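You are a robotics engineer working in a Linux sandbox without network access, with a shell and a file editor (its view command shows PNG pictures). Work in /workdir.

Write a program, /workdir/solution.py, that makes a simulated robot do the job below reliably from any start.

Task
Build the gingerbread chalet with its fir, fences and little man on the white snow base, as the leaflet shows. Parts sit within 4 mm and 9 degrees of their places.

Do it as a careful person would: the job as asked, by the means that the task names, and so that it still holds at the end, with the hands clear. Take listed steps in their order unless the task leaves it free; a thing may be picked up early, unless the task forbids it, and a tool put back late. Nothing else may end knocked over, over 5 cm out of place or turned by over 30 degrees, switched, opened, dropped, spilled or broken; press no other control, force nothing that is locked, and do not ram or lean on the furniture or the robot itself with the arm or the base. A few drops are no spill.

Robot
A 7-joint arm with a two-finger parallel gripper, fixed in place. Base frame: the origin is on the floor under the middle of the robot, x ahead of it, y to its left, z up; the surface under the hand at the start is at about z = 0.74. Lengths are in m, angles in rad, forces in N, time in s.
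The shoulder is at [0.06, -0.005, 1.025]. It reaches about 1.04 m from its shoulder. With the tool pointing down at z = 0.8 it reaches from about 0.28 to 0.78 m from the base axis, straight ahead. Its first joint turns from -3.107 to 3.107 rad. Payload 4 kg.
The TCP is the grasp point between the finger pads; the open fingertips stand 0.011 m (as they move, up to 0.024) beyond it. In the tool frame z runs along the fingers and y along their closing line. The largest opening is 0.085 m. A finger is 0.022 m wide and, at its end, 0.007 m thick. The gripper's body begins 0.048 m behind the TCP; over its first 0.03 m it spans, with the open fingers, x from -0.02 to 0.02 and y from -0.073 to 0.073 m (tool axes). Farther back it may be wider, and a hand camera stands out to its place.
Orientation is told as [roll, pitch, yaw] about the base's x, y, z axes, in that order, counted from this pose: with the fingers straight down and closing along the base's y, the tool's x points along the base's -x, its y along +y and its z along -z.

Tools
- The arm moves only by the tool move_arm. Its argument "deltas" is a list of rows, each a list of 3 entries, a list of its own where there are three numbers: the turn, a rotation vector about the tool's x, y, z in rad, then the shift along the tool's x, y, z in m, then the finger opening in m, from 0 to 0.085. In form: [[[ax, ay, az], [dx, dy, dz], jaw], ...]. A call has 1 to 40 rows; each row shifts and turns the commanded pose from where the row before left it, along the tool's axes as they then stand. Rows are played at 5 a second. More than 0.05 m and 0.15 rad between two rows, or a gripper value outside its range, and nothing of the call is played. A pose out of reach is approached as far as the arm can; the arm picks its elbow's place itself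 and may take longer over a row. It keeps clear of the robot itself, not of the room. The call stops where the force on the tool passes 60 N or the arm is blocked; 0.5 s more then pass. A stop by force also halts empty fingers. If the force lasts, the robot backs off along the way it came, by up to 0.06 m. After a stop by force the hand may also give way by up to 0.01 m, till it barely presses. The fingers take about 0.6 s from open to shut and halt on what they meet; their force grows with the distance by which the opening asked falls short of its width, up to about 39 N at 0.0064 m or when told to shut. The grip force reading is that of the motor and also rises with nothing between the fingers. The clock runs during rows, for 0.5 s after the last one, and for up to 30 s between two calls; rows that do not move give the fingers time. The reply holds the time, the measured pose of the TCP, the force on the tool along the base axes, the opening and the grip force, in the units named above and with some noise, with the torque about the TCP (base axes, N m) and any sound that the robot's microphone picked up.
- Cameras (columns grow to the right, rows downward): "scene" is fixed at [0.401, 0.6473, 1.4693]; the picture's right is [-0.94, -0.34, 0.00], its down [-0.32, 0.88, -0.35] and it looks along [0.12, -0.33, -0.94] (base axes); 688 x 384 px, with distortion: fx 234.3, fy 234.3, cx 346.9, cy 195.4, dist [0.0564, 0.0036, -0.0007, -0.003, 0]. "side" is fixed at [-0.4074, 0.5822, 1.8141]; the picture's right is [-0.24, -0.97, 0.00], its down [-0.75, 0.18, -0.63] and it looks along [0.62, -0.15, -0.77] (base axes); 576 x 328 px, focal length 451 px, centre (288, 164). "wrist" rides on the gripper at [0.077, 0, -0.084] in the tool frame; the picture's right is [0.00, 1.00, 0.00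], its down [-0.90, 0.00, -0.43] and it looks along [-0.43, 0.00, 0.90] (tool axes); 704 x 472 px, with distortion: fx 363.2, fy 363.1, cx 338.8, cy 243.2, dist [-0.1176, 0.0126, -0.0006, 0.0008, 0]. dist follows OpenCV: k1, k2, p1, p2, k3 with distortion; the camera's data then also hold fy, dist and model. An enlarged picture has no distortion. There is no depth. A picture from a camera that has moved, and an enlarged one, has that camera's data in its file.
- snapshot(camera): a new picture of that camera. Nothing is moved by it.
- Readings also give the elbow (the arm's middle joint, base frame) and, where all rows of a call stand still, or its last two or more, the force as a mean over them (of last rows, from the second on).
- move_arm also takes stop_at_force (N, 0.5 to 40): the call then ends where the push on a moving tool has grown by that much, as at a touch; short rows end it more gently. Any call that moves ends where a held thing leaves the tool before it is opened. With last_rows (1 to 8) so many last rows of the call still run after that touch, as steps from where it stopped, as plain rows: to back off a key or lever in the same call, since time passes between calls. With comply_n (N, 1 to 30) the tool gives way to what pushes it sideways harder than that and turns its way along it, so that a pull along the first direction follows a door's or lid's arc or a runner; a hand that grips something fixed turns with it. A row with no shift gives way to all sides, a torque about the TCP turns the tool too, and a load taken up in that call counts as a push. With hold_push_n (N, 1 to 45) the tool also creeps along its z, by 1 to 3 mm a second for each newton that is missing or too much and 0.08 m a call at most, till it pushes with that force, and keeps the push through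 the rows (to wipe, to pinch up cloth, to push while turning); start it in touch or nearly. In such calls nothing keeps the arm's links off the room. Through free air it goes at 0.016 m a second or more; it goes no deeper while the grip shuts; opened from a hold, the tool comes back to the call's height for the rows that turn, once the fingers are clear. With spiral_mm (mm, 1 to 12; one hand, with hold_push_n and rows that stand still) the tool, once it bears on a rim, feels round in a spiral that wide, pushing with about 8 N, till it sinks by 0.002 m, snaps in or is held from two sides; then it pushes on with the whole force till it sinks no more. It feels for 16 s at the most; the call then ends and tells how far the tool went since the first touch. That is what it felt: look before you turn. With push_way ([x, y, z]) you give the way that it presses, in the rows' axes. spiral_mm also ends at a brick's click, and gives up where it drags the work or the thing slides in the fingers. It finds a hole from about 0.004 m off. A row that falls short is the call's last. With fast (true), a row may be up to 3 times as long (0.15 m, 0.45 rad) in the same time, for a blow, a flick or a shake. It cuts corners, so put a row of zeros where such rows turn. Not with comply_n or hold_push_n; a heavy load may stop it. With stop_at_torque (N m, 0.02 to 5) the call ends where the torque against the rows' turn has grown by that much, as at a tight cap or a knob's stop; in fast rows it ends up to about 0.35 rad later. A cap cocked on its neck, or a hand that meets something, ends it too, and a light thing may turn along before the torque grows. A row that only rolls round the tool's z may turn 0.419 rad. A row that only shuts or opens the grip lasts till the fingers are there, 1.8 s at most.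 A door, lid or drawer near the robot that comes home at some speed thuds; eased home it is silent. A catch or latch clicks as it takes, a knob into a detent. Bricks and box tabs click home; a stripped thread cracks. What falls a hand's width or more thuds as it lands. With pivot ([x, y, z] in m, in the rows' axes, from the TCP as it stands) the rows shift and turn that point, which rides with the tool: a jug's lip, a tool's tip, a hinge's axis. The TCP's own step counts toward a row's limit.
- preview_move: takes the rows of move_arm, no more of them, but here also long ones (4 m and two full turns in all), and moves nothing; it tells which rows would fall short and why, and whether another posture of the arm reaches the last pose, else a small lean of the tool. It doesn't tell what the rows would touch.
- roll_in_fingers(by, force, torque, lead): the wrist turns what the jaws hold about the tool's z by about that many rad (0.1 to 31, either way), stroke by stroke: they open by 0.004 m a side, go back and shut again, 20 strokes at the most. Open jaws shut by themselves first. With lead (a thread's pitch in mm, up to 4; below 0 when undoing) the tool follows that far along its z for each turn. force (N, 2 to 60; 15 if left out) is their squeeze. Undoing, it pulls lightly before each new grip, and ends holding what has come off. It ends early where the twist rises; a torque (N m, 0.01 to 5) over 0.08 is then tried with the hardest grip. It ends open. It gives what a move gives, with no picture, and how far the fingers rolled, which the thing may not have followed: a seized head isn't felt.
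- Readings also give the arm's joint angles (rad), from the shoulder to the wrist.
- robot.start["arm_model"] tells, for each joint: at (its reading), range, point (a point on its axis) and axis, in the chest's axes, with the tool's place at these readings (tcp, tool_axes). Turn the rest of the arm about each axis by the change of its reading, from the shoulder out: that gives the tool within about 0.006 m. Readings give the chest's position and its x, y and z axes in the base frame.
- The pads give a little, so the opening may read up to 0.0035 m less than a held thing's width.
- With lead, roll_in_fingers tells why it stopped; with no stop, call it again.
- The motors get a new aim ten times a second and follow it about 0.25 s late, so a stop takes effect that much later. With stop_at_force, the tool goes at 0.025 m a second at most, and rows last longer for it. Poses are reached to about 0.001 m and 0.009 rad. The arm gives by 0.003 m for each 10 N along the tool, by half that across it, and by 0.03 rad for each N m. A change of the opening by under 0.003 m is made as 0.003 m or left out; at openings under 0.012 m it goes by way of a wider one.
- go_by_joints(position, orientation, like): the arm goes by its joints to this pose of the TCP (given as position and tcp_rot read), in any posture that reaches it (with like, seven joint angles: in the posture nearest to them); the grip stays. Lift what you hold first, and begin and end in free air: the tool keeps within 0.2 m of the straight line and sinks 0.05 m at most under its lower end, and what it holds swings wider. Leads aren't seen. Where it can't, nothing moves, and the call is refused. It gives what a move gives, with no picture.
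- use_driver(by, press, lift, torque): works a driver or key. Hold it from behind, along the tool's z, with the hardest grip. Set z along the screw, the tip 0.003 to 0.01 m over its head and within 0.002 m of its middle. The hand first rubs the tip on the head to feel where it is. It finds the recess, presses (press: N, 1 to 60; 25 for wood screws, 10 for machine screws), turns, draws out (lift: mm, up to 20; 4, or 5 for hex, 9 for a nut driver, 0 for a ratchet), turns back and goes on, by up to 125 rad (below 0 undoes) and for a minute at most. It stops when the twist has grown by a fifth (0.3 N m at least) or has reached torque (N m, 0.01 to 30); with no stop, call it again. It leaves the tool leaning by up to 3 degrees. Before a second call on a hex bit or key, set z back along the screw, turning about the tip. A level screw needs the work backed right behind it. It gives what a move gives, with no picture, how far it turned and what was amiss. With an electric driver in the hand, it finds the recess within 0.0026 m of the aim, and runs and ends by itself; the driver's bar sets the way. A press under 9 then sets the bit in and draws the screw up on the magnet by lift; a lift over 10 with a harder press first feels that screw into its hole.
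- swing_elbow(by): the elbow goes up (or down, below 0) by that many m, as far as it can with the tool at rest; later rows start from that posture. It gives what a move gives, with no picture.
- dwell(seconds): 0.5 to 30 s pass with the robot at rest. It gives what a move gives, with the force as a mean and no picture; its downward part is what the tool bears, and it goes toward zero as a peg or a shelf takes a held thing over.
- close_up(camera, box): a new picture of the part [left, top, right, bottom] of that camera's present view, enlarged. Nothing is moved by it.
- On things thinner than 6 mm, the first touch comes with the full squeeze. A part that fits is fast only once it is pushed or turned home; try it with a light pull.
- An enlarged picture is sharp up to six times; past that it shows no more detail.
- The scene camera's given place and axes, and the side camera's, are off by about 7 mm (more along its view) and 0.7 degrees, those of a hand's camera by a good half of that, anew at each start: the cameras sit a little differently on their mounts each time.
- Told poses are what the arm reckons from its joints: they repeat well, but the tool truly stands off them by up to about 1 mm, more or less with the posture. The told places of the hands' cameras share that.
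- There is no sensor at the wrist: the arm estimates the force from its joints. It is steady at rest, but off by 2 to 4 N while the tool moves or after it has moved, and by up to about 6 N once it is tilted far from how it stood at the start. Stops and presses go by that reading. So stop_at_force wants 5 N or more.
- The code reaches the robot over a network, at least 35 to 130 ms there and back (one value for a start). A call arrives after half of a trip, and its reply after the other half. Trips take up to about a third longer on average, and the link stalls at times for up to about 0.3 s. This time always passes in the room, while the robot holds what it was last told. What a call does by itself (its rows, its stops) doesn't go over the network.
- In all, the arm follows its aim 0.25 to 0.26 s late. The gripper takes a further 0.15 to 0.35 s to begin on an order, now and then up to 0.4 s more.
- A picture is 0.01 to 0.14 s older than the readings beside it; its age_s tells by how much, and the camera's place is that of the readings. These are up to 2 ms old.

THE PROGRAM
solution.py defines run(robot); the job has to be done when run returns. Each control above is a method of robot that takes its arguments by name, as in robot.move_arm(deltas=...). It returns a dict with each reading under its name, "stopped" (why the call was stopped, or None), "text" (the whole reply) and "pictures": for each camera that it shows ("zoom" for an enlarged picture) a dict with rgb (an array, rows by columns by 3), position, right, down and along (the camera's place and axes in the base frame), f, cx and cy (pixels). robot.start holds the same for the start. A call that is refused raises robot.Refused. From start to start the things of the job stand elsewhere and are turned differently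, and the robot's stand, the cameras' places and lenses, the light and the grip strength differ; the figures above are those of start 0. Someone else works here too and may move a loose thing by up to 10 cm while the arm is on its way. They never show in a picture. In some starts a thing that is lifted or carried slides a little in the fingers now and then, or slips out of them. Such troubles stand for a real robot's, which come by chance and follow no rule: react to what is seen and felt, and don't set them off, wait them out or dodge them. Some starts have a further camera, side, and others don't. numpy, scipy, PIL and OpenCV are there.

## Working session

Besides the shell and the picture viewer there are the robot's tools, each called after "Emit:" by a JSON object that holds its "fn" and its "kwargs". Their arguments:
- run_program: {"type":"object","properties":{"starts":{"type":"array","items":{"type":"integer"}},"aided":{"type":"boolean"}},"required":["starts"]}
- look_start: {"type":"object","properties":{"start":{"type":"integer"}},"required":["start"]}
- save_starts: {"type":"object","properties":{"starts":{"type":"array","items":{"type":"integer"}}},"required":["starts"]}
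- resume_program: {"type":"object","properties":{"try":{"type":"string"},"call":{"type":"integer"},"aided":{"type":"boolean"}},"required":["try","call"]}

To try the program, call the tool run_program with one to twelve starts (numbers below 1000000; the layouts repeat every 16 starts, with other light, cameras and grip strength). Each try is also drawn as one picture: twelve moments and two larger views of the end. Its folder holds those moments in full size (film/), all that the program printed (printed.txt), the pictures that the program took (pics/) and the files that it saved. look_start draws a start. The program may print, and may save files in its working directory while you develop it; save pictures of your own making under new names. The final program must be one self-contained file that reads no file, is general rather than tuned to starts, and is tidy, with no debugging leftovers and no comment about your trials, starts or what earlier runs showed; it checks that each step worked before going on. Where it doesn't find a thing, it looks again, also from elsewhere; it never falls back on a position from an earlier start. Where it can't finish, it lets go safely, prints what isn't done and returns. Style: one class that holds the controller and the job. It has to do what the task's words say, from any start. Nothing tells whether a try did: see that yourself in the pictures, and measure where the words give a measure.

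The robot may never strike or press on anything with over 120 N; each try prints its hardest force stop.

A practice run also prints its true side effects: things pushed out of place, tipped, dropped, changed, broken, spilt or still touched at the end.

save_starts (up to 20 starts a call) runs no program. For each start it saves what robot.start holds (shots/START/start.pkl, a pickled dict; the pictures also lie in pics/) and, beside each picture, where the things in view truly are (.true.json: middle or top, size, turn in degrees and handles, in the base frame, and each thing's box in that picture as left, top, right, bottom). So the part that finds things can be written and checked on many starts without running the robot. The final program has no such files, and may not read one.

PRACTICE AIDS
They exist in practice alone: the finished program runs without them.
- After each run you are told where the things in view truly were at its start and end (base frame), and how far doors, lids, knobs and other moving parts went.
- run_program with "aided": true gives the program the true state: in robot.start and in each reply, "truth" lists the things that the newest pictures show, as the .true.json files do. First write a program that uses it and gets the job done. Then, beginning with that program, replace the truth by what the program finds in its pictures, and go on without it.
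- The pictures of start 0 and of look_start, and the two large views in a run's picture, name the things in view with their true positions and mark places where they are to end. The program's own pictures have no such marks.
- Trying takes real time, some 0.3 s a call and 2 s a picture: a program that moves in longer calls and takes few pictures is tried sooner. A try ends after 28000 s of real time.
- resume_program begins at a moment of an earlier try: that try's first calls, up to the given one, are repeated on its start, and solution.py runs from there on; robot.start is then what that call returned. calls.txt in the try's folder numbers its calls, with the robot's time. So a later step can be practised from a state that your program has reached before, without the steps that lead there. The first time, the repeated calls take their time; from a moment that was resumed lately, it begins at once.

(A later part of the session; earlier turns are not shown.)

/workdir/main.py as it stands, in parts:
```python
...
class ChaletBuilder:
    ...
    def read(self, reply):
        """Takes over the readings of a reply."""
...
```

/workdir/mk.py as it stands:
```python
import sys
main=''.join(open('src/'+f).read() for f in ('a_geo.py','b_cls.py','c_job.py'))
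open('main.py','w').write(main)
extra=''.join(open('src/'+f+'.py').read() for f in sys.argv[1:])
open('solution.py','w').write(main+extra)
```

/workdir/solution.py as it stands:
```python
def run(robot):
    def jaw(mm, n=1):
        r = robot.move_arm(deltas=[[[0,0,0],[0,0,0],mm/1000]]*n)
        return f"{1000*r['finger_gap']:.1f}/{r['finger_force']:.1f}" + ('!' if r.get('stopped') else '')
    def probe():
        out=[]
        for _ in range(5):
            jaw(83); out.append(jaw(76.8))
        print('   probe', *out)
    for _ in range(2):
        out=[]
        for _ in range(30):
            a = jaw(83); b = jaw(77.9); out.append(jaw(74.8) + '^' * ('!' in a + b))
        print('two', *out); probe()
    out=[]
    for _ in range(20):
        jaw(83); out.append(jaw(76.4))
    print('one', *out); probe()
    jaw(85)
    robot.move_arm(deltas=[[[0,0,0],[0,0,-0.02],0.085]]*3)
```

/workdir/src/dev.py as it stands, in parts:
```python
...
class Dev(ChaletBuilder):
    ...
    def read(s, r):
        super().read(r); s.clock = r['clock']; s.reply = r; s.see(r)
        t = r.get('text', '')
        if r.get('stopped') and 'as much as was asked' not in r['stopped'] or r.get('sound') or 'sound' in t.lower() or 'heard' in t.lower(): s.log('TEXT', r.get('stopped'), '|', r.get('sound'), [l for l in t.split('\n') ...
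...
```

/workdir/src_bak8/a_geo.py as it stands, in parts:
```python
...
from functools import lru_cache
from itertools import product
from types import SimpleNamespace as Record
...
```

```bash
cd /workdir; python3 mk.py dev; cmp solution.py sol_dev_next.py; diff src/c_job.py src_bak14/c_job.py | head -40
```

```text
126,127c126,127
<             holds = [(abs(tilt) + 0.5 * k + abs(z) / 20, x_axis, (0, 0, z), tilt, depth - pad_corner(tilt),
<                       2 * CANDY_RADIUS) for tilt in tilts for k, depth in enumerate((4.2, 3.0)) for z in (0, -20, 20)]
---
>             holds = [(abs(tilt) + 0.1 * k + abs(z) / 20, x_axis, (0, 0, z), tilt, depth - pad_corner(tilt),
>                       2 * CANDY_RADIUS) for tilt in tilts for k, depth in enumerate((3.5, 2.2)) for z in (0, -20, 20)]
271c271
<         soft, take, felt = part.colour == "ginger", self.aim, width
---
>         soft, take = part.colour == "ginger", self.aim
277c277
<             self.set_jaw(felt - squeeze)
---
>             self.set_jaw(width - squeeze)
282,285d281
<             if self.squeeze < 0.7 and self.gap < self.jaw + 0.3:  # the fingers met nothing: it is narrower here
<                 felt -= 0.3
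<             if felt < width - 3:
<                 return False
289c285
<         self.set_jaw(min(self.jaw - 3, felt - (4.6 if across else 2)))
---
>         self.set_jaw(min(self.jaw - 3, width - (4.6 if across else 2)))
```

Emit:
{"fn": "run_program", "kwargs": {"starts": [75,87,88,89]}}

```text
start 75: the program ran to its end; ended at 1096 s after 710 calls; force stops 0; side effects: none; picture: runs/054_start75/film.png
truly, at the start (base frame, m): snow base middle [0.471, 0.306, 0.765], turned -44.0 degrees; gingerbread gable middle [0.347, 0.465, 0.805], turned -44.0 degrees; gingerbread wall middle [0.271, 0.386, 0.781], turned -44.0 degrees; gingerbread roof middle [0.246, 0.533, 0.791], turned -44.0 degrees; white chocolate fence middle [0.654, 0.063, 0.772], turned -44.0 degrees; gingerbread gable middle [0.385, 0.505, 0.805], turned -44.0 degrees; gingerbread wall middle [0.309, 0.425, 0.781], turned -44.0 degrees; gingerbread roof middle [0.287, 0.577, 0.791], turned -44.0 degrees; white chocolate fence middle [0.692, 0.102, 0.772], turned -44.0 degrees; candy stick middle [0.198, 0.483, 0.766], turned -114.0 degrees; chocolate door middle [0.73, 0.142, 0.779], turned -44.0 degrees; fir half with a split top middle [0.626, 0.2, 0.79], turned -44.0 degrees; fir half with a split foot middle [0.663, 0.24, 0.799], turned -44.0 degrees; gingerbread man middle [0.567, 0.138, 0.787], turned -44.0 degrees; chalet board middle [0.464, 0.298, 0.752], turned -44.0 degrees
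truly, at the end (base frame, m): snow base middle [0.471, 0.306, 0.765], turned -44.0 degrees; gingerbread gable middle [0.442, 0.319, 0.819], turned 137.0 degrees; gingerbread wall middle [0.499, 0.32, 0.795], turned -133.0 degrees; gingerbread roof middle [0.447, 0.37, 0.847], turned -133.0 degrees; white chocolate fence middle [0.366, 0.308, 0.786], turned -44.0 degrees; gingerbread gable middle [0.497, 0.377, 0.819], turned 137.0 degrees; gingerbread wall middle [0.44, 0.376, 0.795], turned -134.0 degrees; gingerbread roof middle [0.493, 0.328, 0.847], turned 47.0 degrees; white chocolate fence middle [0.435, 0.243, 0.786], turned -44.0 degrees; candy stick middle [0.47, 0.349, 0.88], turned -114.0 degrees; chocolate door middle [0.433, 0.31, 0.793], turned -43.0 degrees; fir half with a split top middle [0.551, 0.278, 0.804], turned -43.0 degrees; fir half with a split foot middle [0.551, 0.277, 0.813], turned 47.0 degrees; gingerbread man middle [0.493, 0.216, 0.801], turned -43.0 degrees; chalet board middle [0.464, 0.298, 0.752], turned -44.0 degrees
The chalet is built.

start 87: the program ran to its end; ended at 966 s after 617 calls; force stops 0; side effects: none; picture: runs/054_start87/film.png
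truly, at the start (base frame, m): snow base middle [0.499, -0.216, 0.765], turned -87.0 degrees; gingerbread gable middle [0.521, -0.015, 0.805], turned -87.0 degrees; gingerbread wall middle [0.411, -0.019, 0.781], turned -87.0 degrees; gingerbread roof middle [0.495, 0.104, 0.791], turned -87.0 degrees; white chocolate fence middle [0.463, -0.518, 0.772], turned -87.0 degrees; gingerbread gable middle [0.576, -0.012, 0.805], turned -87.0 degrees; gingerbread wall middle [0.466, -0.017, 0.781], turned -87.0 degrees; gingerbread roof middle [0.555, 0.107, 0.791], turned -87.0 degrees; white chocolate fence middle [0.518, -0.515, 0.772], turned -87.0 degrees; candy stick middle [0.425, 0.101, 0.766], turned -158.0 degrees; chocolate door middle [0.573, -0.513, 0.779], turned -87.0 degrees; fir half with a split top middle [0.538, -0.399, 0.79], turned -87.0 degrees; fir half with a split foot middle [0.593, -0.397, 0.799], turned -87.0 degrees; gingerbread man middle [0.453, -0.403, 0.787], turned -87.0 degrees
truly, at the end (base frame, m): snow base middle [0.499, -0.216, 0.765], turned -87.0 degrees; gingerbread gable middle [0.569, -0.183, 0.819], turned -88.0 degrees; gingerbread wall middle [0.53, -0.225, 0.795], turned 3.0 degrees; gingerbread roof middle [0.527, -0.153, 0.847], turned -178.0 degrees; white chocolate fence middle [0.426, -0.141, 0.786], turned -87.0 degrees; gingerbread gable middle [0.488, -0.186, 0.819], turned -88.0 degrees; gingerbread wall middle [0.527, -0.144, 0.795], turned 2.0 degrees; gingerbread roof middle [0.531, -0.216, 0.847], turned 2.0 degrees; white chocolate fence middle [0.43, -0.237, 0.786], turned -87.0 degrees; candy stick middle [0.529, -0.184, 0.88], turned 166.0 degrees; chocolate door middle [0.475, -0.186, 0.793],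 turned -88.0 degrees; fir half with a split top middle [0.538, -0.292, 0.804], turned -87.0 degrees; fir half with a split foot middle [0.537, -0.292, 0.813], turned 3.0 degrees; gingerbread man middle [0.453, -0.296, 0.801], turned -87.0 degrees; chalet board middle [0.49, -0.216, 0.752], turned -87.0 degrees; chalet leaflet middle [0.782, -0.268, 0.873], turned -87.0 degrees
The chalet is built.

start 88: the program ran to its end; ended at 1051 s after 697 calls; force stops 0; side effects: none; picture: runs/054_start88/film.png
truly, at the start (base frame, m): snow base middle [0.442, 0.343, 0.765], turned -45.0 degrees; gingerbread gable middle [0.322, 0.506, 0.805], turned -45.0 degrees; gingerbread wall middle [0.244, 0.428, 0.781], turned -45.0 degrees; gingerbread roof middle [0.223, 0.576, 0.791], turned -45.0 degrees; white chocolate fence middle [0.619, 0.095, 0.772], turned -45.0 degrees; gingerbread gable middle [0.361, 0.544, 0.805], turned -45.0 degrees; gingerbread wall middle [0.283, 0.467, 0.781], turned -45.0 degrees; gingerbread roof middle [0.265, 0.619, 0.791], turned -45.0 degrees; white chocolate fence middle [0.658, 0.134, 0.772], turned -45.0 degrees; candy stick middle [0.173, 0.527, 0.766], turned -116.0 degrees; chocolate door middle [0.697, 0.173, 0.779], turned -45.0 degrees; fir half with a split top middle [0.594, 0.233, 0.79], turned -45.0 degrees; fir half with a split foot middle [0.633, 0.272, 0.799], turned -45.0 degrees; gingerbread man middle [0.534, 0.173, 0.787], turned -45.0 degrees; chalet board middle [0.435, 0.336, 0.752], turned -45.0 degrees
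truly, at the end (base frame, m): snow base middle [0.442, 0.343, 0.765], turned -45.0 degrees; gingerbread gable middle [0.47, 0.414, 0.819], turned 135.0 degrees; gingerbread wall middle [0.471, 0.357, 0.795], turned -135.0 degrees; gingerbread roof middle [0.464, 0.363, 0.847], turned 45.0 degrees; white chocolate fence middle [0.337, 0.349, 0.786], turned -45.0 degrees; gingerbread gable middle [0.414, 0.357, 0.819], turned 135.0 degrees; gingerbread wall middle [0.414, 0.414, 0.795], turned -134.0 degrees; gingerbread roof middle [0.42, 0.408, 0.847], turned -135.0 degrees; white chocolate fence middle [0.405, 0.281, 0.786], turned -45.0 degrees; candy stick middle [0.442, 0.385, 0.88], turned 135.0 degrees; chocolate door middle [0.404, 0.348, 0.793], turned -45.0 degrees; fir half with a split top middle [0.522, 0.312, 0.804], turned -45.0 degrees; fir half with a split foot middle [0.522, 0.312, 0.813], turned 45.0 degrees; gingerbread man middle [0.461, 0.252, 0.801], turned -45.0 degrees; chalet board middle [0.435, 0.336, 0.752], turned -45.0 degrees; chalet leaflet middle [0.668, 0.546, 0.873], turned -31.0 degrees
The chalet is built.

start 89: the program ran to its end; ended at 1084 s after 705 calls; force stops 0; side effects: none; picture: runs/054_start89/film.png
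truly, at the start (base frame, m): snow base middle [0.592, 0.358, 0.765], turned -43.0 degrees; gingerbread gable middle [0.449, 0.514, 0.805], turned -45.0 degrees; gingerbread wall middle [0.371, 0.437, 0.781], turned -45.0 degrees; gingerbread roof middle [0.35, 0.585, 0.791], turned -45.0 degrees; white chocolate fence middle [0.745, 0.104, 0.772], turned -45.0 degrees; gingerbread gable middle [0.488, 0.553, 0.805], turned -45.0 degrees; gingerbread wall middle [0.41, 0.476, 0.781], turned -45.0 degrees; gingerbread roof middle [0.393, 0.628, 0.791], turned -45.0 degrees; white chocolate fence middle [0.784, 0.143, 0.772], turned -45.0 degrees; candy stick middle [0.301, 0.536, 0.766], turned -127.0 degrees; chocolate door middle [0.823, 0.182, 0.779], turned -45.0 degrees; fir half with a split top middle [0.721, 0.242, 0.79], turned -45.0 degrees; fir half with a split foot middle [0.76, 0.281, 0.799], turned -45.0 degrees; gingerbread man middle [0.661, 0.182, 0.787], turned -45.0 degrees; chalet board middle [0.562, 0.345, 0.752], turned -45.0 degrees
truly, at the end (base frame, m): snow base middle [0.592, 0.358, 0.765], turned -43.0 degrees; gingerbread gable middle [0.618, 0.43, 0.819], turned 137.0 degrees; gingerbread wall middle [0.621, 0.374, 0.795], turned -133.0 degrees; gingerbread roof middle [0.568, 0.422, 0.847], turned -133.0 degrees; white chocolate fence middle [0.488, 0.359, 0.786], turned -43.0 degrees; gingerbread gable middle [0.563, 0.371, 0.819], turned 137.0 degrees; gingerbread wall middle [0.563, 0.428, 0.795], turned -133.0 degrees; gingerbread roof middle [0.614, 0.38, 0.847], turned 47.0 degrees; white chocolate fence middle [0.558, 0.294, 0.786], turned -43.0 degrees; candy stick middle [0.591, 0.401, 0.88], turned -125.0 degrees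; chocolate door middle [0.554, 0.361, 0.793], turned -43.0 degrees; fir half with a split top middle [0.674, 0.331, 0.804], turned -43.0 degrees; fir half with a split foot middle [0.674, 0.331, 0.813], turned 47.0 degrees; gingerbread man middle [0.616, 0.268, 0.801], turned -43.0 degrees; chalet board middle [0.562, 0.345, 0.752], turned -45.0 degrees; chalet leaflet middle [0.742, 0.617, 0.873], turned -29.0 degrees
The chalet is built.
```

```bash
cd /workdir; rm -rf src_bak15; cp -r src src_bak15; for r in runs/054_start*; do echo "== $r picks $(grep -c 'PICK c' $r/log.txt) pickfail $(grep -c 'PICK -> False' $r/log.txt) putfail $(grep -c 'PUT -> False' $r/log.txt) gatefail $(grep -c 'went_in False' $r/log.txt)"; sed -n '/PICK c.* candy/,/BRING.*candy/p' $r/log.txt | grep -E "PICK c|grasp|went_in|FIND| mv " | cut -c1-130; done
```

```text
== runs/054_start75 picks 15 pickfail 1 putfail 0 gatefail 0
  741 PICK c467 candy [0 21 0] [0.00 -1.00 0.00] [0.00 0.00 -1.00] cost 0.19 True real 978
  760  grasp True 12.8/2.6 12.8/2.6 12.8/2.7 12.8/2.5
  774  went_in True [-0.29 4.36 0.06][3 1 -3] lag 0.2 0.5
  779 FIND c495 candy True 0.18 [0.06 -0.51 -0.51][5 -2 0]
== runs/054_start87 picks 14 pickfail 0 putfail 0 gatefail 0
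  616 PICK c385 candy [0 21 0] [0.00 -1.00 0.00] [0.00 0.00 -1.00] cost 0.26 True real 862
  636  grasp True 12.7/1.0 12.7/3.2 12.7/3.7 12.7/3.8 12.7/3.2
  650  went_in True [-0.58 4.07 -0.39][1 -1 -5] lag -0.0 0.2
  658 FIND c417 candy True 0.32 [0.51 0.03 -1.16][8 -5 -0]
== runs/054_start88 picks 14 pickfail 0 putfail 0 gatefail 0
  677 PICK c438 candy [0 21 0] [0.00 -1.00 0.00] [0.00 0.00 -1.00] cost 0.16 True real 925
  706  grasp True 12.8/0.4 12.8/2.6 12.8/2.7 12.8/2.3 12.8/2.8
  719  went_in True [0.07 3.72 0.17][3 1 -3] lag -0.5 -0.1
  724 FIND c467 candy True 0.21 [0.81 -0.16 -0.03][5 1 -0]
== runs/054_start89 picks 15 pickfail 0 putfail 0 gatefail 0
  719 PICK c462 candy [0 21 0] [0.00 -1.00 0.00] [0.00 0.00 -1.00] cost 0.18 True real 966
  735  grasp True 12.7/3.0 12.7/3.0 12.7/3.1 12.7/3.4
  749  went_in True [-0.33 4.14 -0.28][-2 -1 0] lag 0.1 0.2
  759 FIND c491 candy True 0.15 [0.43 -0.09 -0.39][-5 1 0]
```

```bash
cd /workdir; python3 mk.py; cmp solution.py main.py && echo same; wc -l solution.py; awk 'length>120' solution.py | wc -l; grep -n -i -E "open\(|pickle|truth|imwrite|debug|TODO|trial|start [0-9]|print\(|^class |^import|^from" solution.py | cut -c1-150; python3 - <<'E'
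import ast,re
src=open('solution.py').read(); t=ast.parse(src)
names=[n.name for n in ast.walk(t) if isinstance(n,ast.FunctionDef)]
for n in t.body:
    if isinstance(n,ast.Assign):
        names+=[x.id for tg in n.targets for x in ast.walk(tg) if isinstance(x,ast.Name)]
    if isinstance(n,(ast.Import,ast.ImportFrom)): names+=[a.asname or a.name for a in n.names]
print('used once only:',[n for n in names if len(re.findall(r'\b'+n+r'\b',src))<2])
attrs=set(re.findall(r'self\.(\w+)',src)); print('attrs once:',[a for a in attrs if len(re.findall(r'\b'+a+r'\b',src))<2])
E
grep -n "self.force" solution.py
```

```text
same
1528 solution.py
0
7:from functools import lru_cache
8:from itertools import cycle, product
9:from types import SimpleNamespace as Record
11:import cv2
12:import numpy as np
13:from scipy.ndimage import gaussian_filter1d
14:from scipy.optimize import least_squares
15:from scipy.spatial.transform import Rotation
401:class ChaletBuilder:
841:            trials = seeds[:, None] @ np.array([np.eye(4)] + [pose(step[:3], step[3:]) for step in steps])
842:            turns, places = trials[..., :3, :3], trials[..., :3, 3]
843:            height = self.over_ground(body, trials @ pose(-shape.middle))
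851:            seeds = trials[np.arange(len(seeds)), merit.argmax(1)]
986:            trial, where = poses(x)
987:            return np.concatenate([difference(where, tool @ trial @ seen) * (1, 1, 1, 150, 150, 150)
1514:            print("Nothing is built: the snow base on its board was not found.")
1524:        print("Not in place: " + ", ".join(self.missing()) if self.missing() else "The chalet is built.")
used once only: ['run', '__init__', 'cycle']
attrs once: []
428:        self.force = np.array(reply["ft_force"])
```

```bash
cd /workdir; python3 - <<'E'
import re
p='src/a_geo.py'; s=open(p).read(); s=s.replace("from itertools import cycle, product","from itertools import product"); open(p,'w').write(s)
p='src/b_cls.py'; s=open(p).read()
s=s.replace('        self.force = np.array(reply["ft_force"])\n','')
s=re.sub(r'\btrials\b','moved',s); s=re.sub(r'\btrial\b','camera',s); open(p,'w').write(s)
p='src/dev.py'; s=open(p).read(); s=s.replace("super().read(r); s.clock","super().read(r); s.force = np.array(r['ft_force']); s.clock"); open(p,'w').write(s)
E
python3 mk.py; diff <(cat src_bak15/a_geo.py src_bak15/b_cls.py src_bak15/c_job.py) solution.py | grep '^>' ; awk 'length>120' solution.py | wc -l; python3 -c "import solution; print('imports ok')"; cp solution.py sol_final.py
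```

```text
> from itertools import product
>             moved = seeds[:, None] @ np.array([np.eye(4)] + [pose(step[:3], step[3:]) for step in steps])
>             turns, places = moved[..., :3, :3], moved[..., :3, 3]
>             height = self.over_ground(body, moved @ pose(-shape.middle))
>             seeds = moved[np.arange(len(seeds)), merit.argmax(1)]
>             camera, where = poses(x)
>             return np.concatenate([difference(where, tool @ camera @ seen) * (1, 1, 1, 150, 150, 150)
0
imports ok
```

Emit:
{"fn": "run_program", "kwargs": {"starts": [90,91,92,93,94,95,96,97,98,99,100,101]}}

```text
start 90: the program ran to its end; ended at 1177 s after 807 calls; force stops 0; side effects: none; picture: runs/055_start90/film.png
truly, at the start (base frame, m): snow base middle [0.412, 0.464, 0.765], turned 61.0 degrees; gingerbread gable middle [0.293, 0.6, 0.805], turned -44.0 degrees; gingerbread wall middle [0.216, 0.522, 0.781], turned -44.0 degrees; gingerbread roof middle [0.194, 0.67, 0.791], turned -44.0 degrees; white chocolate fence middle [0.594, 0.193, 0.772], turned -44.0 degrees; gingerbread gable middle [0.332, 0.64, 0.805], turned -44.0 degrees; gingerbread wall middle [0.255, 0.561, 0.781], turned -44.0 degrees; gingerbread roof middle [0.236, 0.713, 0.791], turned -44.0 degrees; white chocolate fence middle [0.633, 0.232, 0.772], turned -44.0 degrees; candy stick middle [0.145, 0.62, 0.766], turned -119.0 degrees; chocolate door middle [0.671, 0.272, 0.779], turned -44.0 degrees; fir half with a split top middle [0.568, 0.331, 0.79], turned -44.0 degrees; fir half with a split foot middle [0.607, 0.37, 0.799], turned -44.0 degrees; gingerbread man middle [0.508, 0.27, 0.787], turned -44.0 degrees; chalet board middle [0.408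, 0.432, 0.752], turned -44.0 degrees
truly, at the end (base frame, m): snow base middle [0.412, 0.464, 0.765], turned 61.0 degrees; gingerbread gable middle [0.336, 0.472, 0.819], turned -119.0 degrees; gingerbread wall middle [0.391, 0.488, 0.795], turned 151.0 degrees; gingerbread roof middle [0.386, 0.48, 0.847], turned 151.0 degrees; white chocolate fence middle [0.436, 0.362, 0.786], turned 61.0 degrees; gingerbread gable middle [0.406, 0.433, 0.819], turned -119.0 degrees; gingerbread wall middle [0.351, 0.417, 0.795], turned 152.0 degrees; gingerbread roof middle [0.356, 0.425, 0.847], turned -29.0 degrees; white chocolate fence middle [0.482, 0.446, 0.786], turned 62.0 degrees; candy stick middle [0.371, 0.452, 0.88], turned 152.0 degrees; chocolate door middle [0.418, 0.427, 0.793], turned 61.0 degrees; fir half with a split top middle [0.418, 0.549, 0.804], turned 61.0 degrees; fir half with a split foot middle [0.418, 0.55, 0.813], turned -28.0 degrees; gingerbread man middle [0.493, 0.508, 0.801], turned 62.0 degrees; chalet board middle [0.408, 0.432, 0.752], turned -44.0 degrees; chalet leaflet middle [0.679, 0.581, 0.873], turned -40.0 degrees
The chalet is built.

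start 91: the program ran to its end; ended at 1031 s after 682 calls; force stops 0; side effects: none; picture: runs/055_start91/film.png
truly, at the start (base frame, m): snow base middle [0.471, 0.306, 0.765], turned -44.0 degrees; gingerbread gable middle [0.347, 0.465, 0.805], turned -44.0 degrees; gingerbread wall middle [0.271, 0.386, 0.781], turned -44.0 degrees; gingerbread roof middle [0.246, 0.533, 0.791], turned -44.0 degrees; white chocolate fence middle [0.654, 0.063, 0.772], turned -44.0 degrees; gingerbread gable middle [0.385, 0.505, 0.805], turned -44.0 degrees; gingerbread wall middle [0.309, 0.425, 0.781], turned -44.0 degrees; gingerbread roof middle [0.287, 0.577, 0.791], turned -44.0 degrees; white chocolate fence middle [0.692, 0.102, 0.772], turned -44.0 degrees; candy stick middle [0.198, 0.483, 0.766], turned -114.0 degrees; chocolate door middle [0.73, 0.142, 0.779], turned -44.0 degrees; fir half with a split top middle [0.626, 0.2, 0.79], turned -44.0 degrees; fir half with a split foot middle [0.663, 0.24, 0.799], turned -44.0 degrees; gingerbread man middle [0.567, 0.138, 0.787], turned -44.0 degrees; chalet board middle [0.464, 0.298, 0.752], turned -44.0 degrees
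truly, at the end (base frame, m): snow base middle [0.471, 0.306, 0.765], turned -44.0 degrees; gingerbread gable middle [0.497, 0.378, 0.819], turned 136.0 degrees; gingerbread wall middle [0.498, 0.32, 0.795], turned -134.0 degrees; gingerbread roof middle [0.447, 0.37, 0.847], turned -134.0 degrees; white chocolate fence middle [0.366, 0.309, 0.786], turned -44.0 degrees; gingerbread gable middle [0.441, 0.319, 0.819], turned 136.0 degrees; gingerbread wall middle [0.441, 0.376, 0.795], turned -134.0 degrees; gingerbread roof middle [0.492, 0.327, 0.847], turned 46.0 degrees; white chocolate fence middle [0.435, 0.243, 0.786], turned -44.0 degrees; candy stick middle [0.47, 0.349, 0.88], turned -115.0 degrees; chocolate door middle [0.433, 0.309, 0.793], turned -43.0 degrees; fir half with a split top middle [0.551, 0.278, 0.804], turned -43.0 degrees; fir half with a split foot middle [0.552, 0.277, 0.813], turned 46.0 degrees; gingerbread man middle [0.492, 0.215, 0.801], turned -44.0 degrees; chalet board middle [0.464, 0.298, 0.752], turned -44.0 degrees
The chalet is built.

start 92: the program ran to its end; ended at 988 s after 621 calls; force stops 0; side effects: none; picture: runs/055_start92/film.png
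truly, at the start (base frame, m): snow base middle [0.535, 0.27, 0.765], turned 43.0 degrees; gingerbread gable middle [0.406, 0.483, 0.805], turned -46.0 degrees; gingerbread wall middle [0.327, 0.407, 0.781], turned -46.0 degrees; gingerbread roof middle [0.308, 0.556, 0.791], turned -46.0 degrees; white chocolate fence middle [0.695, 0.068, 0.772], turned -46.0 degrees; gingerbread gable middle [0.446, 0.522, 0.805], turned -46.0 degrees; gingerbread wall middle [0.366, 0.445, 0.781], turned -46.0 degrees; gingerbread roof middle [0.352, 0.597, 0.791], turned -46.0 degrees; white chocolate fence middle [0.735, 0.106, 0.772], turned -46.0 degrees; candy stick middle [0.258, 0.507, 0.766], turned -60.0 degrees; chocolate door middle [0.775, 0.144, 0.779], turned -46.0 degrees; fir half with a split top middle [0.673, 0.206, 0.79], turned -46.0 degrees; fir half with a split foot middle [0.713, 0.244, 0.799], turned -46.0 degrees; gingerbread man middle [0.612, 0.147, 0.787], turned -46.0 degrees; chalet board middle [0.516, 0.312, 0.752], turned -46.0 degrees
truly, at the end (base frame, m): snow base middle [0.535, 0.27, 0.765], turned 43.0 degrees; gingerbread gable middle [0.465, 0.301, 0.819], turned -137.0 degrees; gingerbread wall middle [0.463, 0.244, 0.795], turned 133.0 degrees; gingerbread roof middle [0.516, 0.293, 0.847], turned 133.0 degrees; white chocolate fence middle [0.526, 0.166, 0.786], turned 43.0 degrees; gingerbread gable middle [0.52, 0.242, 0.819], turned -137.0 degrees; gingerbread wall middle [0.521, 0.299, 0.795], turned 133.0 degrees; gingerbread roof middle [0.469, 0.251, 0.847], turned -47.0 degrees; white chocolate fence middle [0.596, 0.231, 0.786], turned 43.0 degrees; candy stick middle [0.492, 0.272, 0.88], turned -45.0 degrees;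 chocolate door middle [0.529, 0.232, 0.793], turned 43.0 degrees; fir half with a split top middle [0.568, 0.349, 0.804], turned 43.0 degrees; fir half with a split foot middle [0.568, 0.35, 0.813], turned -47.0 degrees; gingerbread man middle [0.626, 0.287, 0.801], turned 43.0 degrees; chalet board middle [0.516, 0.312, 0.752], turned -46.0 degrees; chalet leaflet middle [0.76, 0.481, 0.873], turned -47.0 degrees
The chalet is built.

start 93: the program ran to its end; ended at 933 s after 622 calls; force stops 0; side effects: none; picture: runs/055_start93/film.png
truly, at the start (base frame, m): snow base middle [0.497, 0.328, 0.765], turned -148.0 degrees; gingerbread gable middle [0.398, 0.498, 0.805], turned -45.0 degrees; gingerbread wall middle [0.32, 0.42, 0.781], turned -45.0 degrees; gingerbread roof middle [0.299, 0.569, 0.791], turned -45.0 degrees; white chocolate fence middle [0.695, 0.088, 0.772], turned -45.0 degrees; gingerbread gable middle [0.437, 0.537, 0.805], turned -45.0 degrees; gingerbread wall middle [0.359, 0.459, 0.781], turned -45.0 degrees; gingerbread roof middle [0.341, 0.611, 0.791], turned -45.0 degrees; white chocolate fence middle [0.734, 0.127, 0.772], turned -45.0 degrees; candy stick middle [0.249, 0.519, 0.766], turned -65.0 degrees; chocolate door middle [0.773, 0.166, 0.779], turned -45.0 degrees; fir half with a split top middle [0.67, 0.226, 0.79], turned -45.0 degrees; fir half with a split foot middle [0.709, 0.265, 0.799], turned -45.0 degrees; gingerbread man middle [0.61, 0.166, 0.787], turned -45.0 degrees
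truly, at the end (base frame, m): snow base middle [0.497, 0.328, 0.765], turned -148.0 degrees; gingerbread gable middle [0.56, 0.284, 0.819], turned -148.0 degrees; gingerbread wall middle [0.573, 0.34, 0.795], turned -58.0 degrees; gingerbread roof middle [0.565, 0.336, 0.847], turned 122.0 degrees; white chocolate fence middle [0.526, 0.429, 0.786], turned -148.0 degrees; gingerbread gable middle [0.517, 0.353, 0.819], turned -148.0 degrees; gingerbread wall middle [0.504, 0.297, 0.795], turned -58.0 degrees; gingerbread roof middle [0.512, 0.302, 0.847], turned -58.0 degrees; white chocolate fence middle [0.445, 0.379, 0.786], turned -148.0 degrees; candy stick middle [0.539, 0.318, 0.88], turned 53.0 degrees; chocolate door middle [0.511, 0.365, 0.793], turned -148.0 degrees; fir half with a split top middle [0.449, 0.257, 0.804], turned 32.0 degrees; fir half with a split foot middle [0.449, 0.257, 0.813], turned 122.0 degrees; gingerbread man middle [0.404, 0.33, 0.801], turned -148.0 degrees; chalet board middle [0.511, 0.328, 0.752], turned -45.0 degrees; chalet leaflet middle [0.725, 0.564, 0.873], turned -35.0 degrees
The chalet is built.

start 94: the program ran to its end; ended at 980 s after 652 calls; force stops 0; side effects: none; picture: runs/055_start94/film.png
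truly, at the start (base frame, m): snow base middle [0.496, -0.139, 0.765], turned -89.0 degrees; gingerbread gable middle [0.521, 0.062, 0.805], turned -89.0 degrees; gingerbread wall middle [0.411, 0.059, 0.781], turned -89.0 degrees; gingerbread roof middle [0.498, 0.182, 0.791], turned -89.0 degrees; white chocolate fence middle [0.453, -0.44, 0.772], turned -89.0 degrees; gingerbread gable middle [0.576, 0.063, 0.805], turned -89.0 degrees; gingerbread wall middle [0.466, 0.061, 0.781], turned -89.0 degrees; gingerbread roof middle [0.558, 0.183, 0.791], turned -89.0 degrees; white chocolate fence middle [0.508, -0.438, 0.772], turned -89.0 degrees; candy stick middle [0.428, 0.18, 0.766], turned -159.0 degrees; chocolate door middle [0.563, -0.437, 0.779], turned -89.0 degrees; fir half with a split top middle [0.53, -0.323, 0.79], turned -89.0 degrees; fir half with a split foot middle [0.585, -0.321, 0.799], turned -89.0 degrees; gingerbread man middle [0.446, -0.325, 0.787], turned -89.0 degrees
truly, at the end (base frame, m): snow base middle [0.496, -0.138, 0.765], turned -89.0 degrees; gingerbread gable middle [0.566, -0.107, 0.819], turned 91.0 degrees; gingerbread wall middle [0.526, -0.147, 0.795], turned -179.0 degrees; gingerbread roof middle [0.525, -0.076, 0.847], turned -179.0 degrees; white chocolate fence middle [0.424, -0.062, 0.786], turned -89.0 degrees; gingerbread gable middle [0.485, -0.108, 0.819], turned 91.0 degrees; gingerbread wall middle [0.524, -0.068, 0.795], turned -178.0 degrees; gingerbread roof middle [0.527, -0.139, 0.847], turned 1.0 degrees; white chocolate fence middle [0.426, -0.158, 0.786], turned -89.0 degrees; candy stick middle [0.526, -0.107, 0.88], turned -89.0 degrees; chocolate door middle [0.472, -0.109, 0.793],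 turned -89.0 degrees; fir half with a split top middle [0.532, -0.215, 0.804], turned -89.0 degrees; fir half with a split foot middle [0.533, -0.215, 0.813], turned 1.0 degrees; gingerbread man middle [0.448, -0.217, 0.801], turned -89.0 degrees; chalet board middle [0.486, -0.139, 0.752], turned -89.0 degrees
The chalet is built.

start 95: the program ran to its end; ended at 1202 s after 783 calls; force stops 0; side effects: none; picture: runs/055_start95/film.png
truly, at the start (base frame, m): snow base middle [0.442, 0.484, 0.765], turned -45.0 degrees; gingerbread gable middle [0.322, 0.647, 0.805], turned -45.0 degrees; gingerbread wall middle [0.244, 0.569, 0.781], turned -45.0 degrees; gingerbread roof middle [0.223, 0.718, 0.791], turned -45.0 degrees; white chocolate fence middle [0.619, 0.237, 0.772], turned -45.0 degrees; gingerbread gable middle [0.361, 0.686, 0.805], turned -45.0 degrees; gingerbread wall middle [0.283, 0.608, 0.781], turned -45.0 degrees; gingerbread roof middle [0.265, 0.76, 0.791], turned -45.0 degrees; white chocolate fence middle [0.658, 0.276, 0.772], turned -45.0 degrees; candy stick middle [0.173, 0.668, 0.766], turned -116.0 degrees; chocolate door middle [0.697, 0.315, 0.779], turned -45.0 degrees; fir half with a split top middle [0.594, 0.375, 0.79], turned -45.0 degrees; fir half with a split foot middle [0.633, 0.414, 0.799], turned -45.0 degrees; gingerbread man middle [0.534, 0.315, 0.787], turned -45.0 degrees; chalet board middle [0.435, 0.477, 0.752], turned -45.0 degrees
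truly, at the end (base frame, m): snow base middle [0.442, 0.484, 0.765], turned -45.0 degrees; gingerbread gable middle [0.414, 0.499, 0.819], turned -45.0 degrees; gingerbread wall middle [0.471, 0.499, 0.795], turned -135.0 degrees; gingerbread roof middle [0.42, 0.55, 0.847], turned -135.0 degrees; white chocolate fence middle [0.337, 0.49, 0.786], turned -45.0 degrees; gingerbread gable middle [0.47, 0.556, 0.819], turned -45.0 degrees; gingerbread wall middle [0.413, 0.555, 0.795], turned -135.0 degrees; gingerbread roof middle [0.464, 0.505, 0.847], turned 45.0 degrees; white chocolate fence middle [0.405, 0.422, 0.786], turned -45.0 degrees; candy stick middle [0.442, 0.527, 0.88], turned -45.0 degrees; chocolate door middle [0.404, 0.489, 0.793], turned -45.0 degrees; fir half with a split top middle [0.522, 0.454, 0.804], turned -45.0 degrees; fir half with a split foot middle [0.522, 0.454, 0.813], turned -135.0 degrees; gingerbread man middle [0.462, 0.394, 0.801], turned -45.0 degrees; chalet board middle [0.435, 0.477, 0.752], turned -45.0 degrees; chalet leaflet middle [0.699, 0.639, 0.873], turned -45.0 degrees
The chalet is built.

start 96: the program ran to its end; ended at 993 s after 660 calls; force stops 0; side effects: none; picture: runs/055_start96/film.png
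truly, at the start (base frame, m): snow base middle [0.442, 0.343, 0.765], turned -45.0 degrees; gingerbread gable middle [0.322, 0.506, 0.805], turned -45.0 degrees; gingerbread wall middle [0.244, 0.428, 0.781], turned -45.0 degrees; gingerbread roof middle [0.223, 0.576, 0.791], turned -45.0 degrees; white chocolate fence middle [0.619, 0.095, 0.772], turned -45.0 degrees; gingerbread gable middle [0.361, 0.544, 0.805], turned -45.0 degrees; gingerbread wall middle [0.283, 0.467, 0.781], turned -45.0 degrees; gingerbread roof middle [0.265, 0.619, 0.791], turned -45.0 degrees; white chocolate fence middle [0.658, 0.134, 0.772], turned -45.0 degrees; candy stick middle [0.173, 0.527, 0.766], turned -116.0 degrees; chocolate door middle [0.697, 0.173, 0.779], turned -45.0 degrees; fir half with a split top middle [0.594, 0.233, 0.79], turned -45.0 degrees; fir half with a split foot middle [0.633, 0.272, 0.799], turned -45.0 degrees; gingerbread man middle [0.534, 0.173, 0.787], turned -45.0 degrees
truly, at the end (base frame, m): snow base middle [0.442, 0.343, 0.765], turned -45.0 degrees; gingerbread gable middle [0.47, 0.414, 0.819], turned 135.0 degrees; gingerbread wall middle [0.47, 0.357, 0.795], turned -135.0 degrees; gingerbread roof middle [0.464, 0.363, 0.847], turned 45.0 degrees; white chocolate fence middle [0.337, 0.349, 0.786], turned -45.0 degrees; gingerbread gable middle [0.414, 0.357, 0.819], turned 135.0 degrees; gingerbread wall middle [0.414, 0.415, 0.795], turned -135.0 degrees; gingerbread roof middle [0.42, 0.407, 0.847], turned -135.0 degrees; white chocolate fence middle [0.405, 0.281, 0.786], turned -45.0 degrees; candy stick middle [0.442, 0.385, 0.88], turned -45.0 degrees; chocolate door middle [0.404, 0.347, 0.793], turned -45.0 degrees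; fir half with a split top middle [0.522, 0.313, 0.804], turned -45.0 degrees; fir half with a split foot middle [0.522, 0.312, 0.813], turned 45.0 degrees; gingerbread man middle [0.462, 0.252, 0.801], turned -45.0 degrees; chalet board middle [0.435, 0.336, 0.752], turned -45.0 degrees; chalet leaflet middle [0.624, 0.587, 0.873], turned -51.0 degrees
The chalet is built.

start 97: the program ran to its end; ended at 1009 s after 654 calls; force stops 0; side effects: none; picture: runs/055_start97/film.png
truly, at the start (base frame, m): snow base middle [0.582, 0.332, 0.765], turned -44.0 degrees; gingerbread gable middle [0.46, 0.494, 0.805], turned -44.0 degrees; gingerbread wall middle [0.383, 0.415, 0.781], turned -44.0 degrees; gingerbread roof middle [0.361, 0.563, 0.791], turned -44.0 degrees; white chocolate fence middle [0.761, 0.086, 0.772], turned -44.0 degrees; gingerbread gable middle [0.499, 0.533, 0.805], turned -44.0 degrees; gingerbread wall middle [0.422, 0.454, 0.781], turned -44.0 degrees; gingerbread roof middle [0.403, 0.606, 0.791], turned -44.0 degrees; white chocolate fence middle [0.8, 0.126, 0.772], turned -44.0 degrees; candy stick middle [0.312, 0.513, 0.766], turned -115.0 degrees; chocolate door middle [0.838, 0.165, 0.779], turned -44.0 degrees; fir half with a split top middle [0.735, 0.224, 0.79], turned -44.0 degrees; fir half with a split foot middle [0.774, 0.263, 0.799], turned -44.0 degrees; gingerbread man middle [0.676, 0.163, 0.787], turned -44.0 degrees; chalet board middle [0.575, 0.325, 0.752], turned -44.0 degrees
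truly, at the end (base frame, m): snow base middle [0.582, 0.332, 0.765], turned -44.0 degrees; gingerbread gable middle [0.61, 0.403, 0.819], turned 135.0 degrees; gingerbread wall middle [0.553, 0.403, 0.795], turned -134.0 degrees; gingerbread roof middle [0.56, 0.397, 0.847], turned -134.0 degrees; white chocolate fence middle [0.477, 0.337, 0.786], turned -44.0 degrees; gingerbread gable middle [0.553, 0.346, 0.819], turned 136.0 degrees; gingerbread wall middle [0.611, 0.346, 0.795], turned -134.0 degrees; gingerbread roof middle [0.604, 0.353, 0.847], turned 46.0 degrees; white chocolate fence middle [0.546, 0.27, 0.786], turned -44.0 degrees; candy stick middle [0.582, 0.375, 0.88], turned -44.0 degrees; chocolate door middle [0.544, 0.337, 0.793], turned -44.0 degrees; fir half with a split top middle [0.662, 0.302, 0.804], turned -44.0 degrees; fir half with a split foot middle [0.662, 0.302, 0.813], turned 46.0 degrees; gingerbread man middle [0.603, 0.242, 0.801], turned -44.0 degrees; chalet board middle [0.575, 0.325, 0.752], turned -44.0 degrees; chalet leaflet middle [0.803, 0.539, 0.873], turned -49.0 degrees
The chalet is built.

start 98: the program ran to its end; ended at 1014 s after 653 calls; force stops 0; side effects: none; picture: runs/055_start98/film.png
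truly, at the start (base frame, m): snow base middle [0.484, -0.096, 0.765], turned 171.0 degrees; gingerbread gable middle [0.535, 0.08, 0.805], turned -90.0 degrees; gingerbread wall middle [0.425, 0.08, 0.781], turned -90.0 degrees; gingerbread roof middle [0.515, 0.2, 0.791], turned -90.0 degrees; white chocolate fence middle [0.455, -0.42, 0.772], turned -90.0 degrees; gingerbread gable middle [0.59, 0.08, 0.805], turned -90.0 degrees; gingerbread wall middle [0.48, 0.08, 0.781], turned -90.0 degrees; gingerbread roof middle [0.575, 0.2, 0.791], turned -90.0 degrees; white chocolate fence middle [0.51, -0.42, 0.772], turned -90.0 degrees; candy stick middle [0.445, 0.2, 0.766], turned -102.0 degrees; chocolate door middle [0.565, -0.42, 0.779], turned -90.0 degrees; fir half with a split top middle [0.535, -0.305, 0.79], turned -90.0 degrees; fir half with a split foot middle [0.59, -0.305, 0.799], turned -90.0 degrees; gingerbread man middle [0.45, -0.305, 0.787], turned -90.0 degrees; chalet board middle [0.495, -0.12, 0.752], turned -90.0 degrees; chalet leaflet middle [0.797, -0.04, 0.873], turned -92.0 degrees
truly, at the end (base frame, m): snow base middle [0.484, -0.096, 0.765], turned 171.0 degrees; gingerbread gable middle [0.502, -0.17, 0.819], turned 171.0 degrees; gingerbread wall middle [0.548, -0.137, 0.795], turned 81.0 degrees; gingerbread roof middle [0.539, -0.136, 0.847], turned 81.0 degrees; white chocolate fence middle [0.572, -0.039, 0.786], turned 171.0 degrees; gingerbread gable middle [0.515, -0.091, 0.819], turned 171.0 degrees; gingerbread wall middle [0.469, -0.125, 0.795], turned 81.0 degrees; gingerbread roof middle [0.478, -0.125, 0.847], turned -99.0 degrees; white chocolate fence middle [0.478, -0.024, 0.786], turned 171.0 degrees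; candy stick middle [0.508, -0.13, 0.88], turned -9.0 degrees; chocolate door middle [0.518, -0.078, 0.793], turned 171.0 degrees; fir half with a split top middle [0.401, -0.118, 0.804], turned -9.0 degrees; fir half with a split foot middle [0.401, -0.118, 0.813], turned -99.0 degrees; gingerbread man middle [0.415, -0.034, 0.801], turned 171.0 degrees; chalet board middle [0.495, -0.12, 0.752], turned -90.0 degrees; chalet leaflet middle [0.797, -0.04, 0.873], turned -92.0 degrees
The chalet is built.

start 99: the program ran to its end; ended at 1117 s after 694 calls; force stops 0; side effects: none; picture: runs/055_start99/film.png
truly, at the start (base frame, m): snow base middle [0.537, 0.368, 0.765], turned -129.0 degrees; gingerbread gable middle [0.407, 0.563, 0.805], turned -46.0 degrees; gingerbread wall middle [0.328, 0.486, 0.781], turned -46.0 degrees; gingerbread roof middle [0.31, 0.635, 0.791], turned -46.0 degrees; white chocolate fence middle [0.697, 0.147, 0.772], turned -46.0 degrees; gingerbread gable middle [0.447, 0.601, 0.805], turned -46.0 degrees; gingerbread wall middle [0.368, 0.524, 0.781], turned -46.0 degrees; gingerbread roof middle [0.353, 0.677, 0.791], turned -46.0 degrees; white chocolate fence middle [0.736, 0.185, 0.772], turned -46.0 degrees; candy stick middle [0.259, 0.586, 0.766], turned -116.0 degrees; chocolate door middle [0.776, 0.223, 0.779], turned -46.0 degrees; fir half with a split top middle [0.675, 0.285, 0.79], turned -46.0 degrees; fir half with a split foot middle [0.714, 0.323, 0.799], turned -46.0 degrees; gingerbread man middle [0.613, 0.226, 0.787], turned -46.0 degrees
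truly, at the end (base frame, m): snow base middle [0.537, 0.368, 0.765], turned -129.0 degrees; gingerbread gable middle [0.611, 0.348, 0.819], turned -129.0 degrees; gingerbread wall middle [0.554, 0.342, 0.795], turned 142.0 degrees; gingerbread roof middle [0.599, 0.397, 0.847], turned 141.0 degrees; white chocolate fence middle [0.53, 0.472, 0.786], turned -128.0 degrees; gingerbread gable middle [0.547, 0.398, 0.819], turned 51.0 degrees; gingerbread wall middle [0.604, 0.404, 0.795], turned 142.0 degrees; gingerbread roof middle [0.56, 0.348, 0.847], turned -39.0 degrees; white chocolate fence middle [0.471, 0.398, 0.786], turned -129.0 degrees; candy stick middle [0.579, 0.373, 0.88], turned 160.0 degrees; chocolate door middle [0.537, 0.406, 0.793], turned -128.0 degrees; fir half with a split top middle [0.515, 0.284, 0.804], turned 52.0 degrees; fir half with a split foot middle [0.516, 0.284, 0.813], turned -38.0 degrees; gingerbread man middle [0.449, 0.338, 0.801], turned -128.0 degrees; chalet board middle [0.517, 0.391, 0.752], turned -46.0 degrees
The chalet is built.

start 100: the program ran to its end; ended at 979 s after 650 calls; force stops 0; side effects: none; picture: runs/055_start100/film.png
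truly, at the start (base frame, m): snow base middle [0.444, 0.34, 0.765], turned 37.0 degrees; gingerbread gable middle [0.299, 0.527, 0.805], turned -45.0 degrees; gingerbread wall middle [0.221, 0.449, 0.781], turned -45.0 degrees; gingerbread roof middle [0.199, 0.597, 0.791], turned -45.0 degrees; white chocolate fence middle [0.599, 0.12, 0.772], turned -45.0 degrees; gingerbread gable middle [0.337, 0.567, 0.805], turned -45.0 degrees; gingerbread wall middle [0.26, 0.488, 0.781], turned -45.0 degrees; gingerbread roof middle [0.241, 0.64, 0.791], turned -45.0 degrees; white chocolate fence middle [0.637, 0.159, 0.772], turned -45.0 degrees; candy stick middle [0.15, 0.548, 0.766], turned -126.0 degrees; chocolate door middle [0.676, 0.198, 0.779], turned -45.0 degrees; fir half with a split top middle [0.573, 0.257, 0.79], turned -45.0 degrees; fir half with a split foot middle [0.611, 0.296, 0.799], turned -45.0 degrees; gingerbread man middle [0.513, 0.197, 0.787], turned -45.0 degrees; chalet board middle [0.413, 0.359, 0.752], turned -45.0 degrees
truly, at the end (base frame, m): snow base middle [0.444, 0.34, 0.765], turned 37.0 degrees; gingerbread gable middle [0.378, 0.378, 0.819], turned -143.0 degrees; gingerbread wall middle [0.434, 0.371, 0.795], turned -53.0 degrees; gingerbread roof middle [0.427, 0.365, 0.847], turned 127.0 degrees; white chocolate fence middle [0.424, 0.237, 0.786], turned 37.0 degrees; gingerbread gable middle [0.426, 0.314, 0.819], turned -143.0 degrees; gingerbread wall middle [0.371, 0.322, 0.795], turned -53.0 degrees; gingerbread roof middle [0.26, 0.37, 0.756], turned 47.0 degrees; white chocolate fence middle [0.5, 0.295, 0.786], turned 37.0 degrees; candy stick middle [0.15, 0.548, 0.766], turned -162.0 degrees; chocolate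 door middle [0.434, 0.303, 0.793], turned 37.0 degrees; fir half with a split top middle [0.485, 0.415, 0.804], turned 37.0 degrees; fir half with a split foot middle [0.486, 0.415, 0.813], turned 127.0 degrees; gingerbread man middle [0.536, 0.347, 0.801], turned 37.0 degrees; chalet board middle [0.413, 0.359, 0.752], turned -45.0 degrees; chalet leaflet middle [0.627, 0.58, 0.873], turned -55.0 degrees
Not in place: roof, candy

start 101: the program ran to its end; ended at 1156 s after 797 calls; force stops 0; side effects: none; picture: runs/055_start101/film.png
truly, at the start (base frame, m): snow base middle [0.501, 0.054, 0.765], turned -8.0 degrees; gingerbread gable middle [0.531, 0.219, 0.805], turned -90.0 degrees; gingerbread wall middle [0.421, 0.219, 0.781], turned -90.0 degrees; gingerbread roof middle [0.511, 0.339, 0.791], turned -90.0 degrees; white chocolate fence middle [0.451, -0.281, 0.772], turned -90.0 degrees; gingerbread gable middle [0.586, 0.219, 0.805], turned -90.0 degrees; gingerbread wall middle [0.476, 0.219, 0.781], turned -90.0 degrees; gingerbread roof middle [0.571, 0.339, 0.791], turned -90.0 degrees; white chocolate fence middle [0.506, -0.281, 0.772], turned -90.0 degrees; candy stick middle [0.441, 0.339, 0.766], turned -152.0 degrees; chocolate door middle [0.561, -0.281, 0.779], turned -90.0 degrees; fir half with a split top middle [0.531, -0.166, 0.79], turned -90.0 degrees; fir half with a split foot middle [0.586, -0.166, 0.799], turned -90.0 degrees; gingerbread man middle [0.446, -0.166, 0.787], turned -90.0 degrees; chalet board middle [0.491, 0.019, 0.752], turned -90.0 degrees
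truly, at the end (base frame, m): snow base middle [0.501, 0.054, 0.765], turned -8.0 degrees; gingerbread gable middle [0.481, 0.127, 0.819], turned 172.0 degrees; gingerbread wall middle [0.515, 0.082, 0.795], turned -98.0 degrees; gingerbread roof middle [0.507, 0.084, 0.847], turned 82.0 degrees; white chocolate fence middle [0.414, -0.004, 0.786], turned -8.0 degrees; gingerbread gable middle [0.47, 0.048, 0.819], turned 172.0 degrees; gingerbread wall middle [0.435, 0.093, 0.795], turned -98.0 degrees; gingerbread roof middle [0.444, 0.09, 0.847], turned -98.0 degrees; white chocolate fence middle [0.509, -0.018, 0.786], turned -8.0 degrees; candy stick middle [0.476, 0.088, 0.88], turned 172.0 degrees; chocolate door middle [0.468, 0.035, 0.793], turned -8.0 degrees; fir half with a split top middle [0.583, 0.078, 0.804], turned -8.0 degrees; fir half with a split foot middle [0.583, 0.077, 0.813], turned 82.0 degrees; gingerbread man middle [0.571, -0.007, 0.801], turned -8.0 degrees; chalet leaflet middle [0.755, 0.111, 0.873], turned -89.0 degrees; chalet board middle [0.491, 0.019, 0.752], turned -90.0 degrees
The chalet is built.
```

```bash
cd /workdir; cmp solution.py sol_final.py && echo "solution.py is the clean one"; ls runs/055_start100/pics | wc -l; ls runs/055_start100/pics | tr '\n' ' ' | cut -c1-1500; echo; grep -v move_arm runs/055_start100/calls.txt | awk '$2>470 && $2<780 {printf "%s:%s:%s ", $1,$2,substr($4,1,2)}'
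```

```text
solution.py is the clean one
226
000_scene.json 000_scene.png 000_side.json 000_side.png 000_wrist.json 000_wrist.png 009_zoom.json 009_zoom.png 015_zoom.json 015_zoom.png 021_zoom.json 021_zoom.png 027_zoom.json 027_zoom.png 033_zoom.json 033_zoom.png 039_zoom.json 039_zoom.png 045_zoom.json 045_zoom.png 051_zoom.json 051_zoom.png 057_zoom.json 057_zoom.png 063_zoom.json 063_zoom.png 084_zoom.json 084_zoom.png 086_zoom.json 086_zoom.png 089_zoom.json 089_zoom.png 096_zoom.json 096_zoom.png 098_zoom.json 098_zoom.png 106_zoom.json 106_zoom.png 112_zoom.json 112_zoom.png 138_zoom.json 138_zoom.png 141_zoom.json 141_zoom.png 143_zoom.json 143_zoom.png 149_zoom.json 149_zoom.png 151_zoom.json 151_zoom.png 158_zoom.json 158_zoom.png 164_zoom.json 164_zoom.png 197_zoom.json 197_zoom.png 199_zoom.json 199_zoom.png 201_zoom.json 201_zoom.png 205_zoom.json 205_zoom.png 211_zoom.json 211_zoom.png 219_zoom.json 219_zoom.png 221_zoom.json 221_zoom.png 229_zoom.json 229_zoom.png 234_zoom.json 234_zoom.png 259_zoom.json 259_zoom.png 261_zoom.json 261_zoom.png 263_zoom.json 263_zoom.png 266_zoom.json 266_zoom.png 271_zoom.json 271_zoom.png 278_zoom.json 278_zoom.png 280_zoom.json 280_zoom.png 288_zoom.json 288_zoom.png 296_zoom.json 296_zoom.png 310_zoom.json 310_zoom.png 312_zoom.json 312_zoom.png 315_zoom.json 315_zoom.png 319_zoom.json 319_zoom.png 321_zoom.json 321_zoom.png 329_zoom.json 329_zoom.png 334_zoom.json 334_zoom.png 346_zoom.json 346_zoom.png 348_zoom.json 348_zoom.png 350_zoom.json 350_zoom.png 354_zoom.js

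328:471.6:cl 338:487.3:go 339:487.3:cl 341:493.1:cl 343:494.4:cl 347:503.0:cl 349:503.9:cl 354:512.9:go 356:515.7:cl 359:526.7:go 361:530.3:cl 388:571.1:go 391:581.5:go 393:583.4:cl 396:589.5:go 398:590.3:cl 401:596.1:go 403:596.9:cl 406:601.0:go 408:601.8:cl 411:605.9:go 413:606.6:cl 416:612.6:go 418:614.6:cl 421:620.4:go 423:621.1:cl 426:626.6:go 428:628.7:cl 431:643.3:go 433:647.3:cl 436:687.4:go 438:690.2:cl 454:710.7:go 455:710.7:cl 457:716.2:cl 459:718.0:cl 463:727.4:cl 465:728.7:cl 470:735.3:go 472:737.4:cl 475:742.3:go 477:743.5:cl 487:759.7:go 488:759.7:cl 490:762.6:cl 492:764.4:cl 495:768.5:cl 498:772.4:cl 504:778.1:cl 
```

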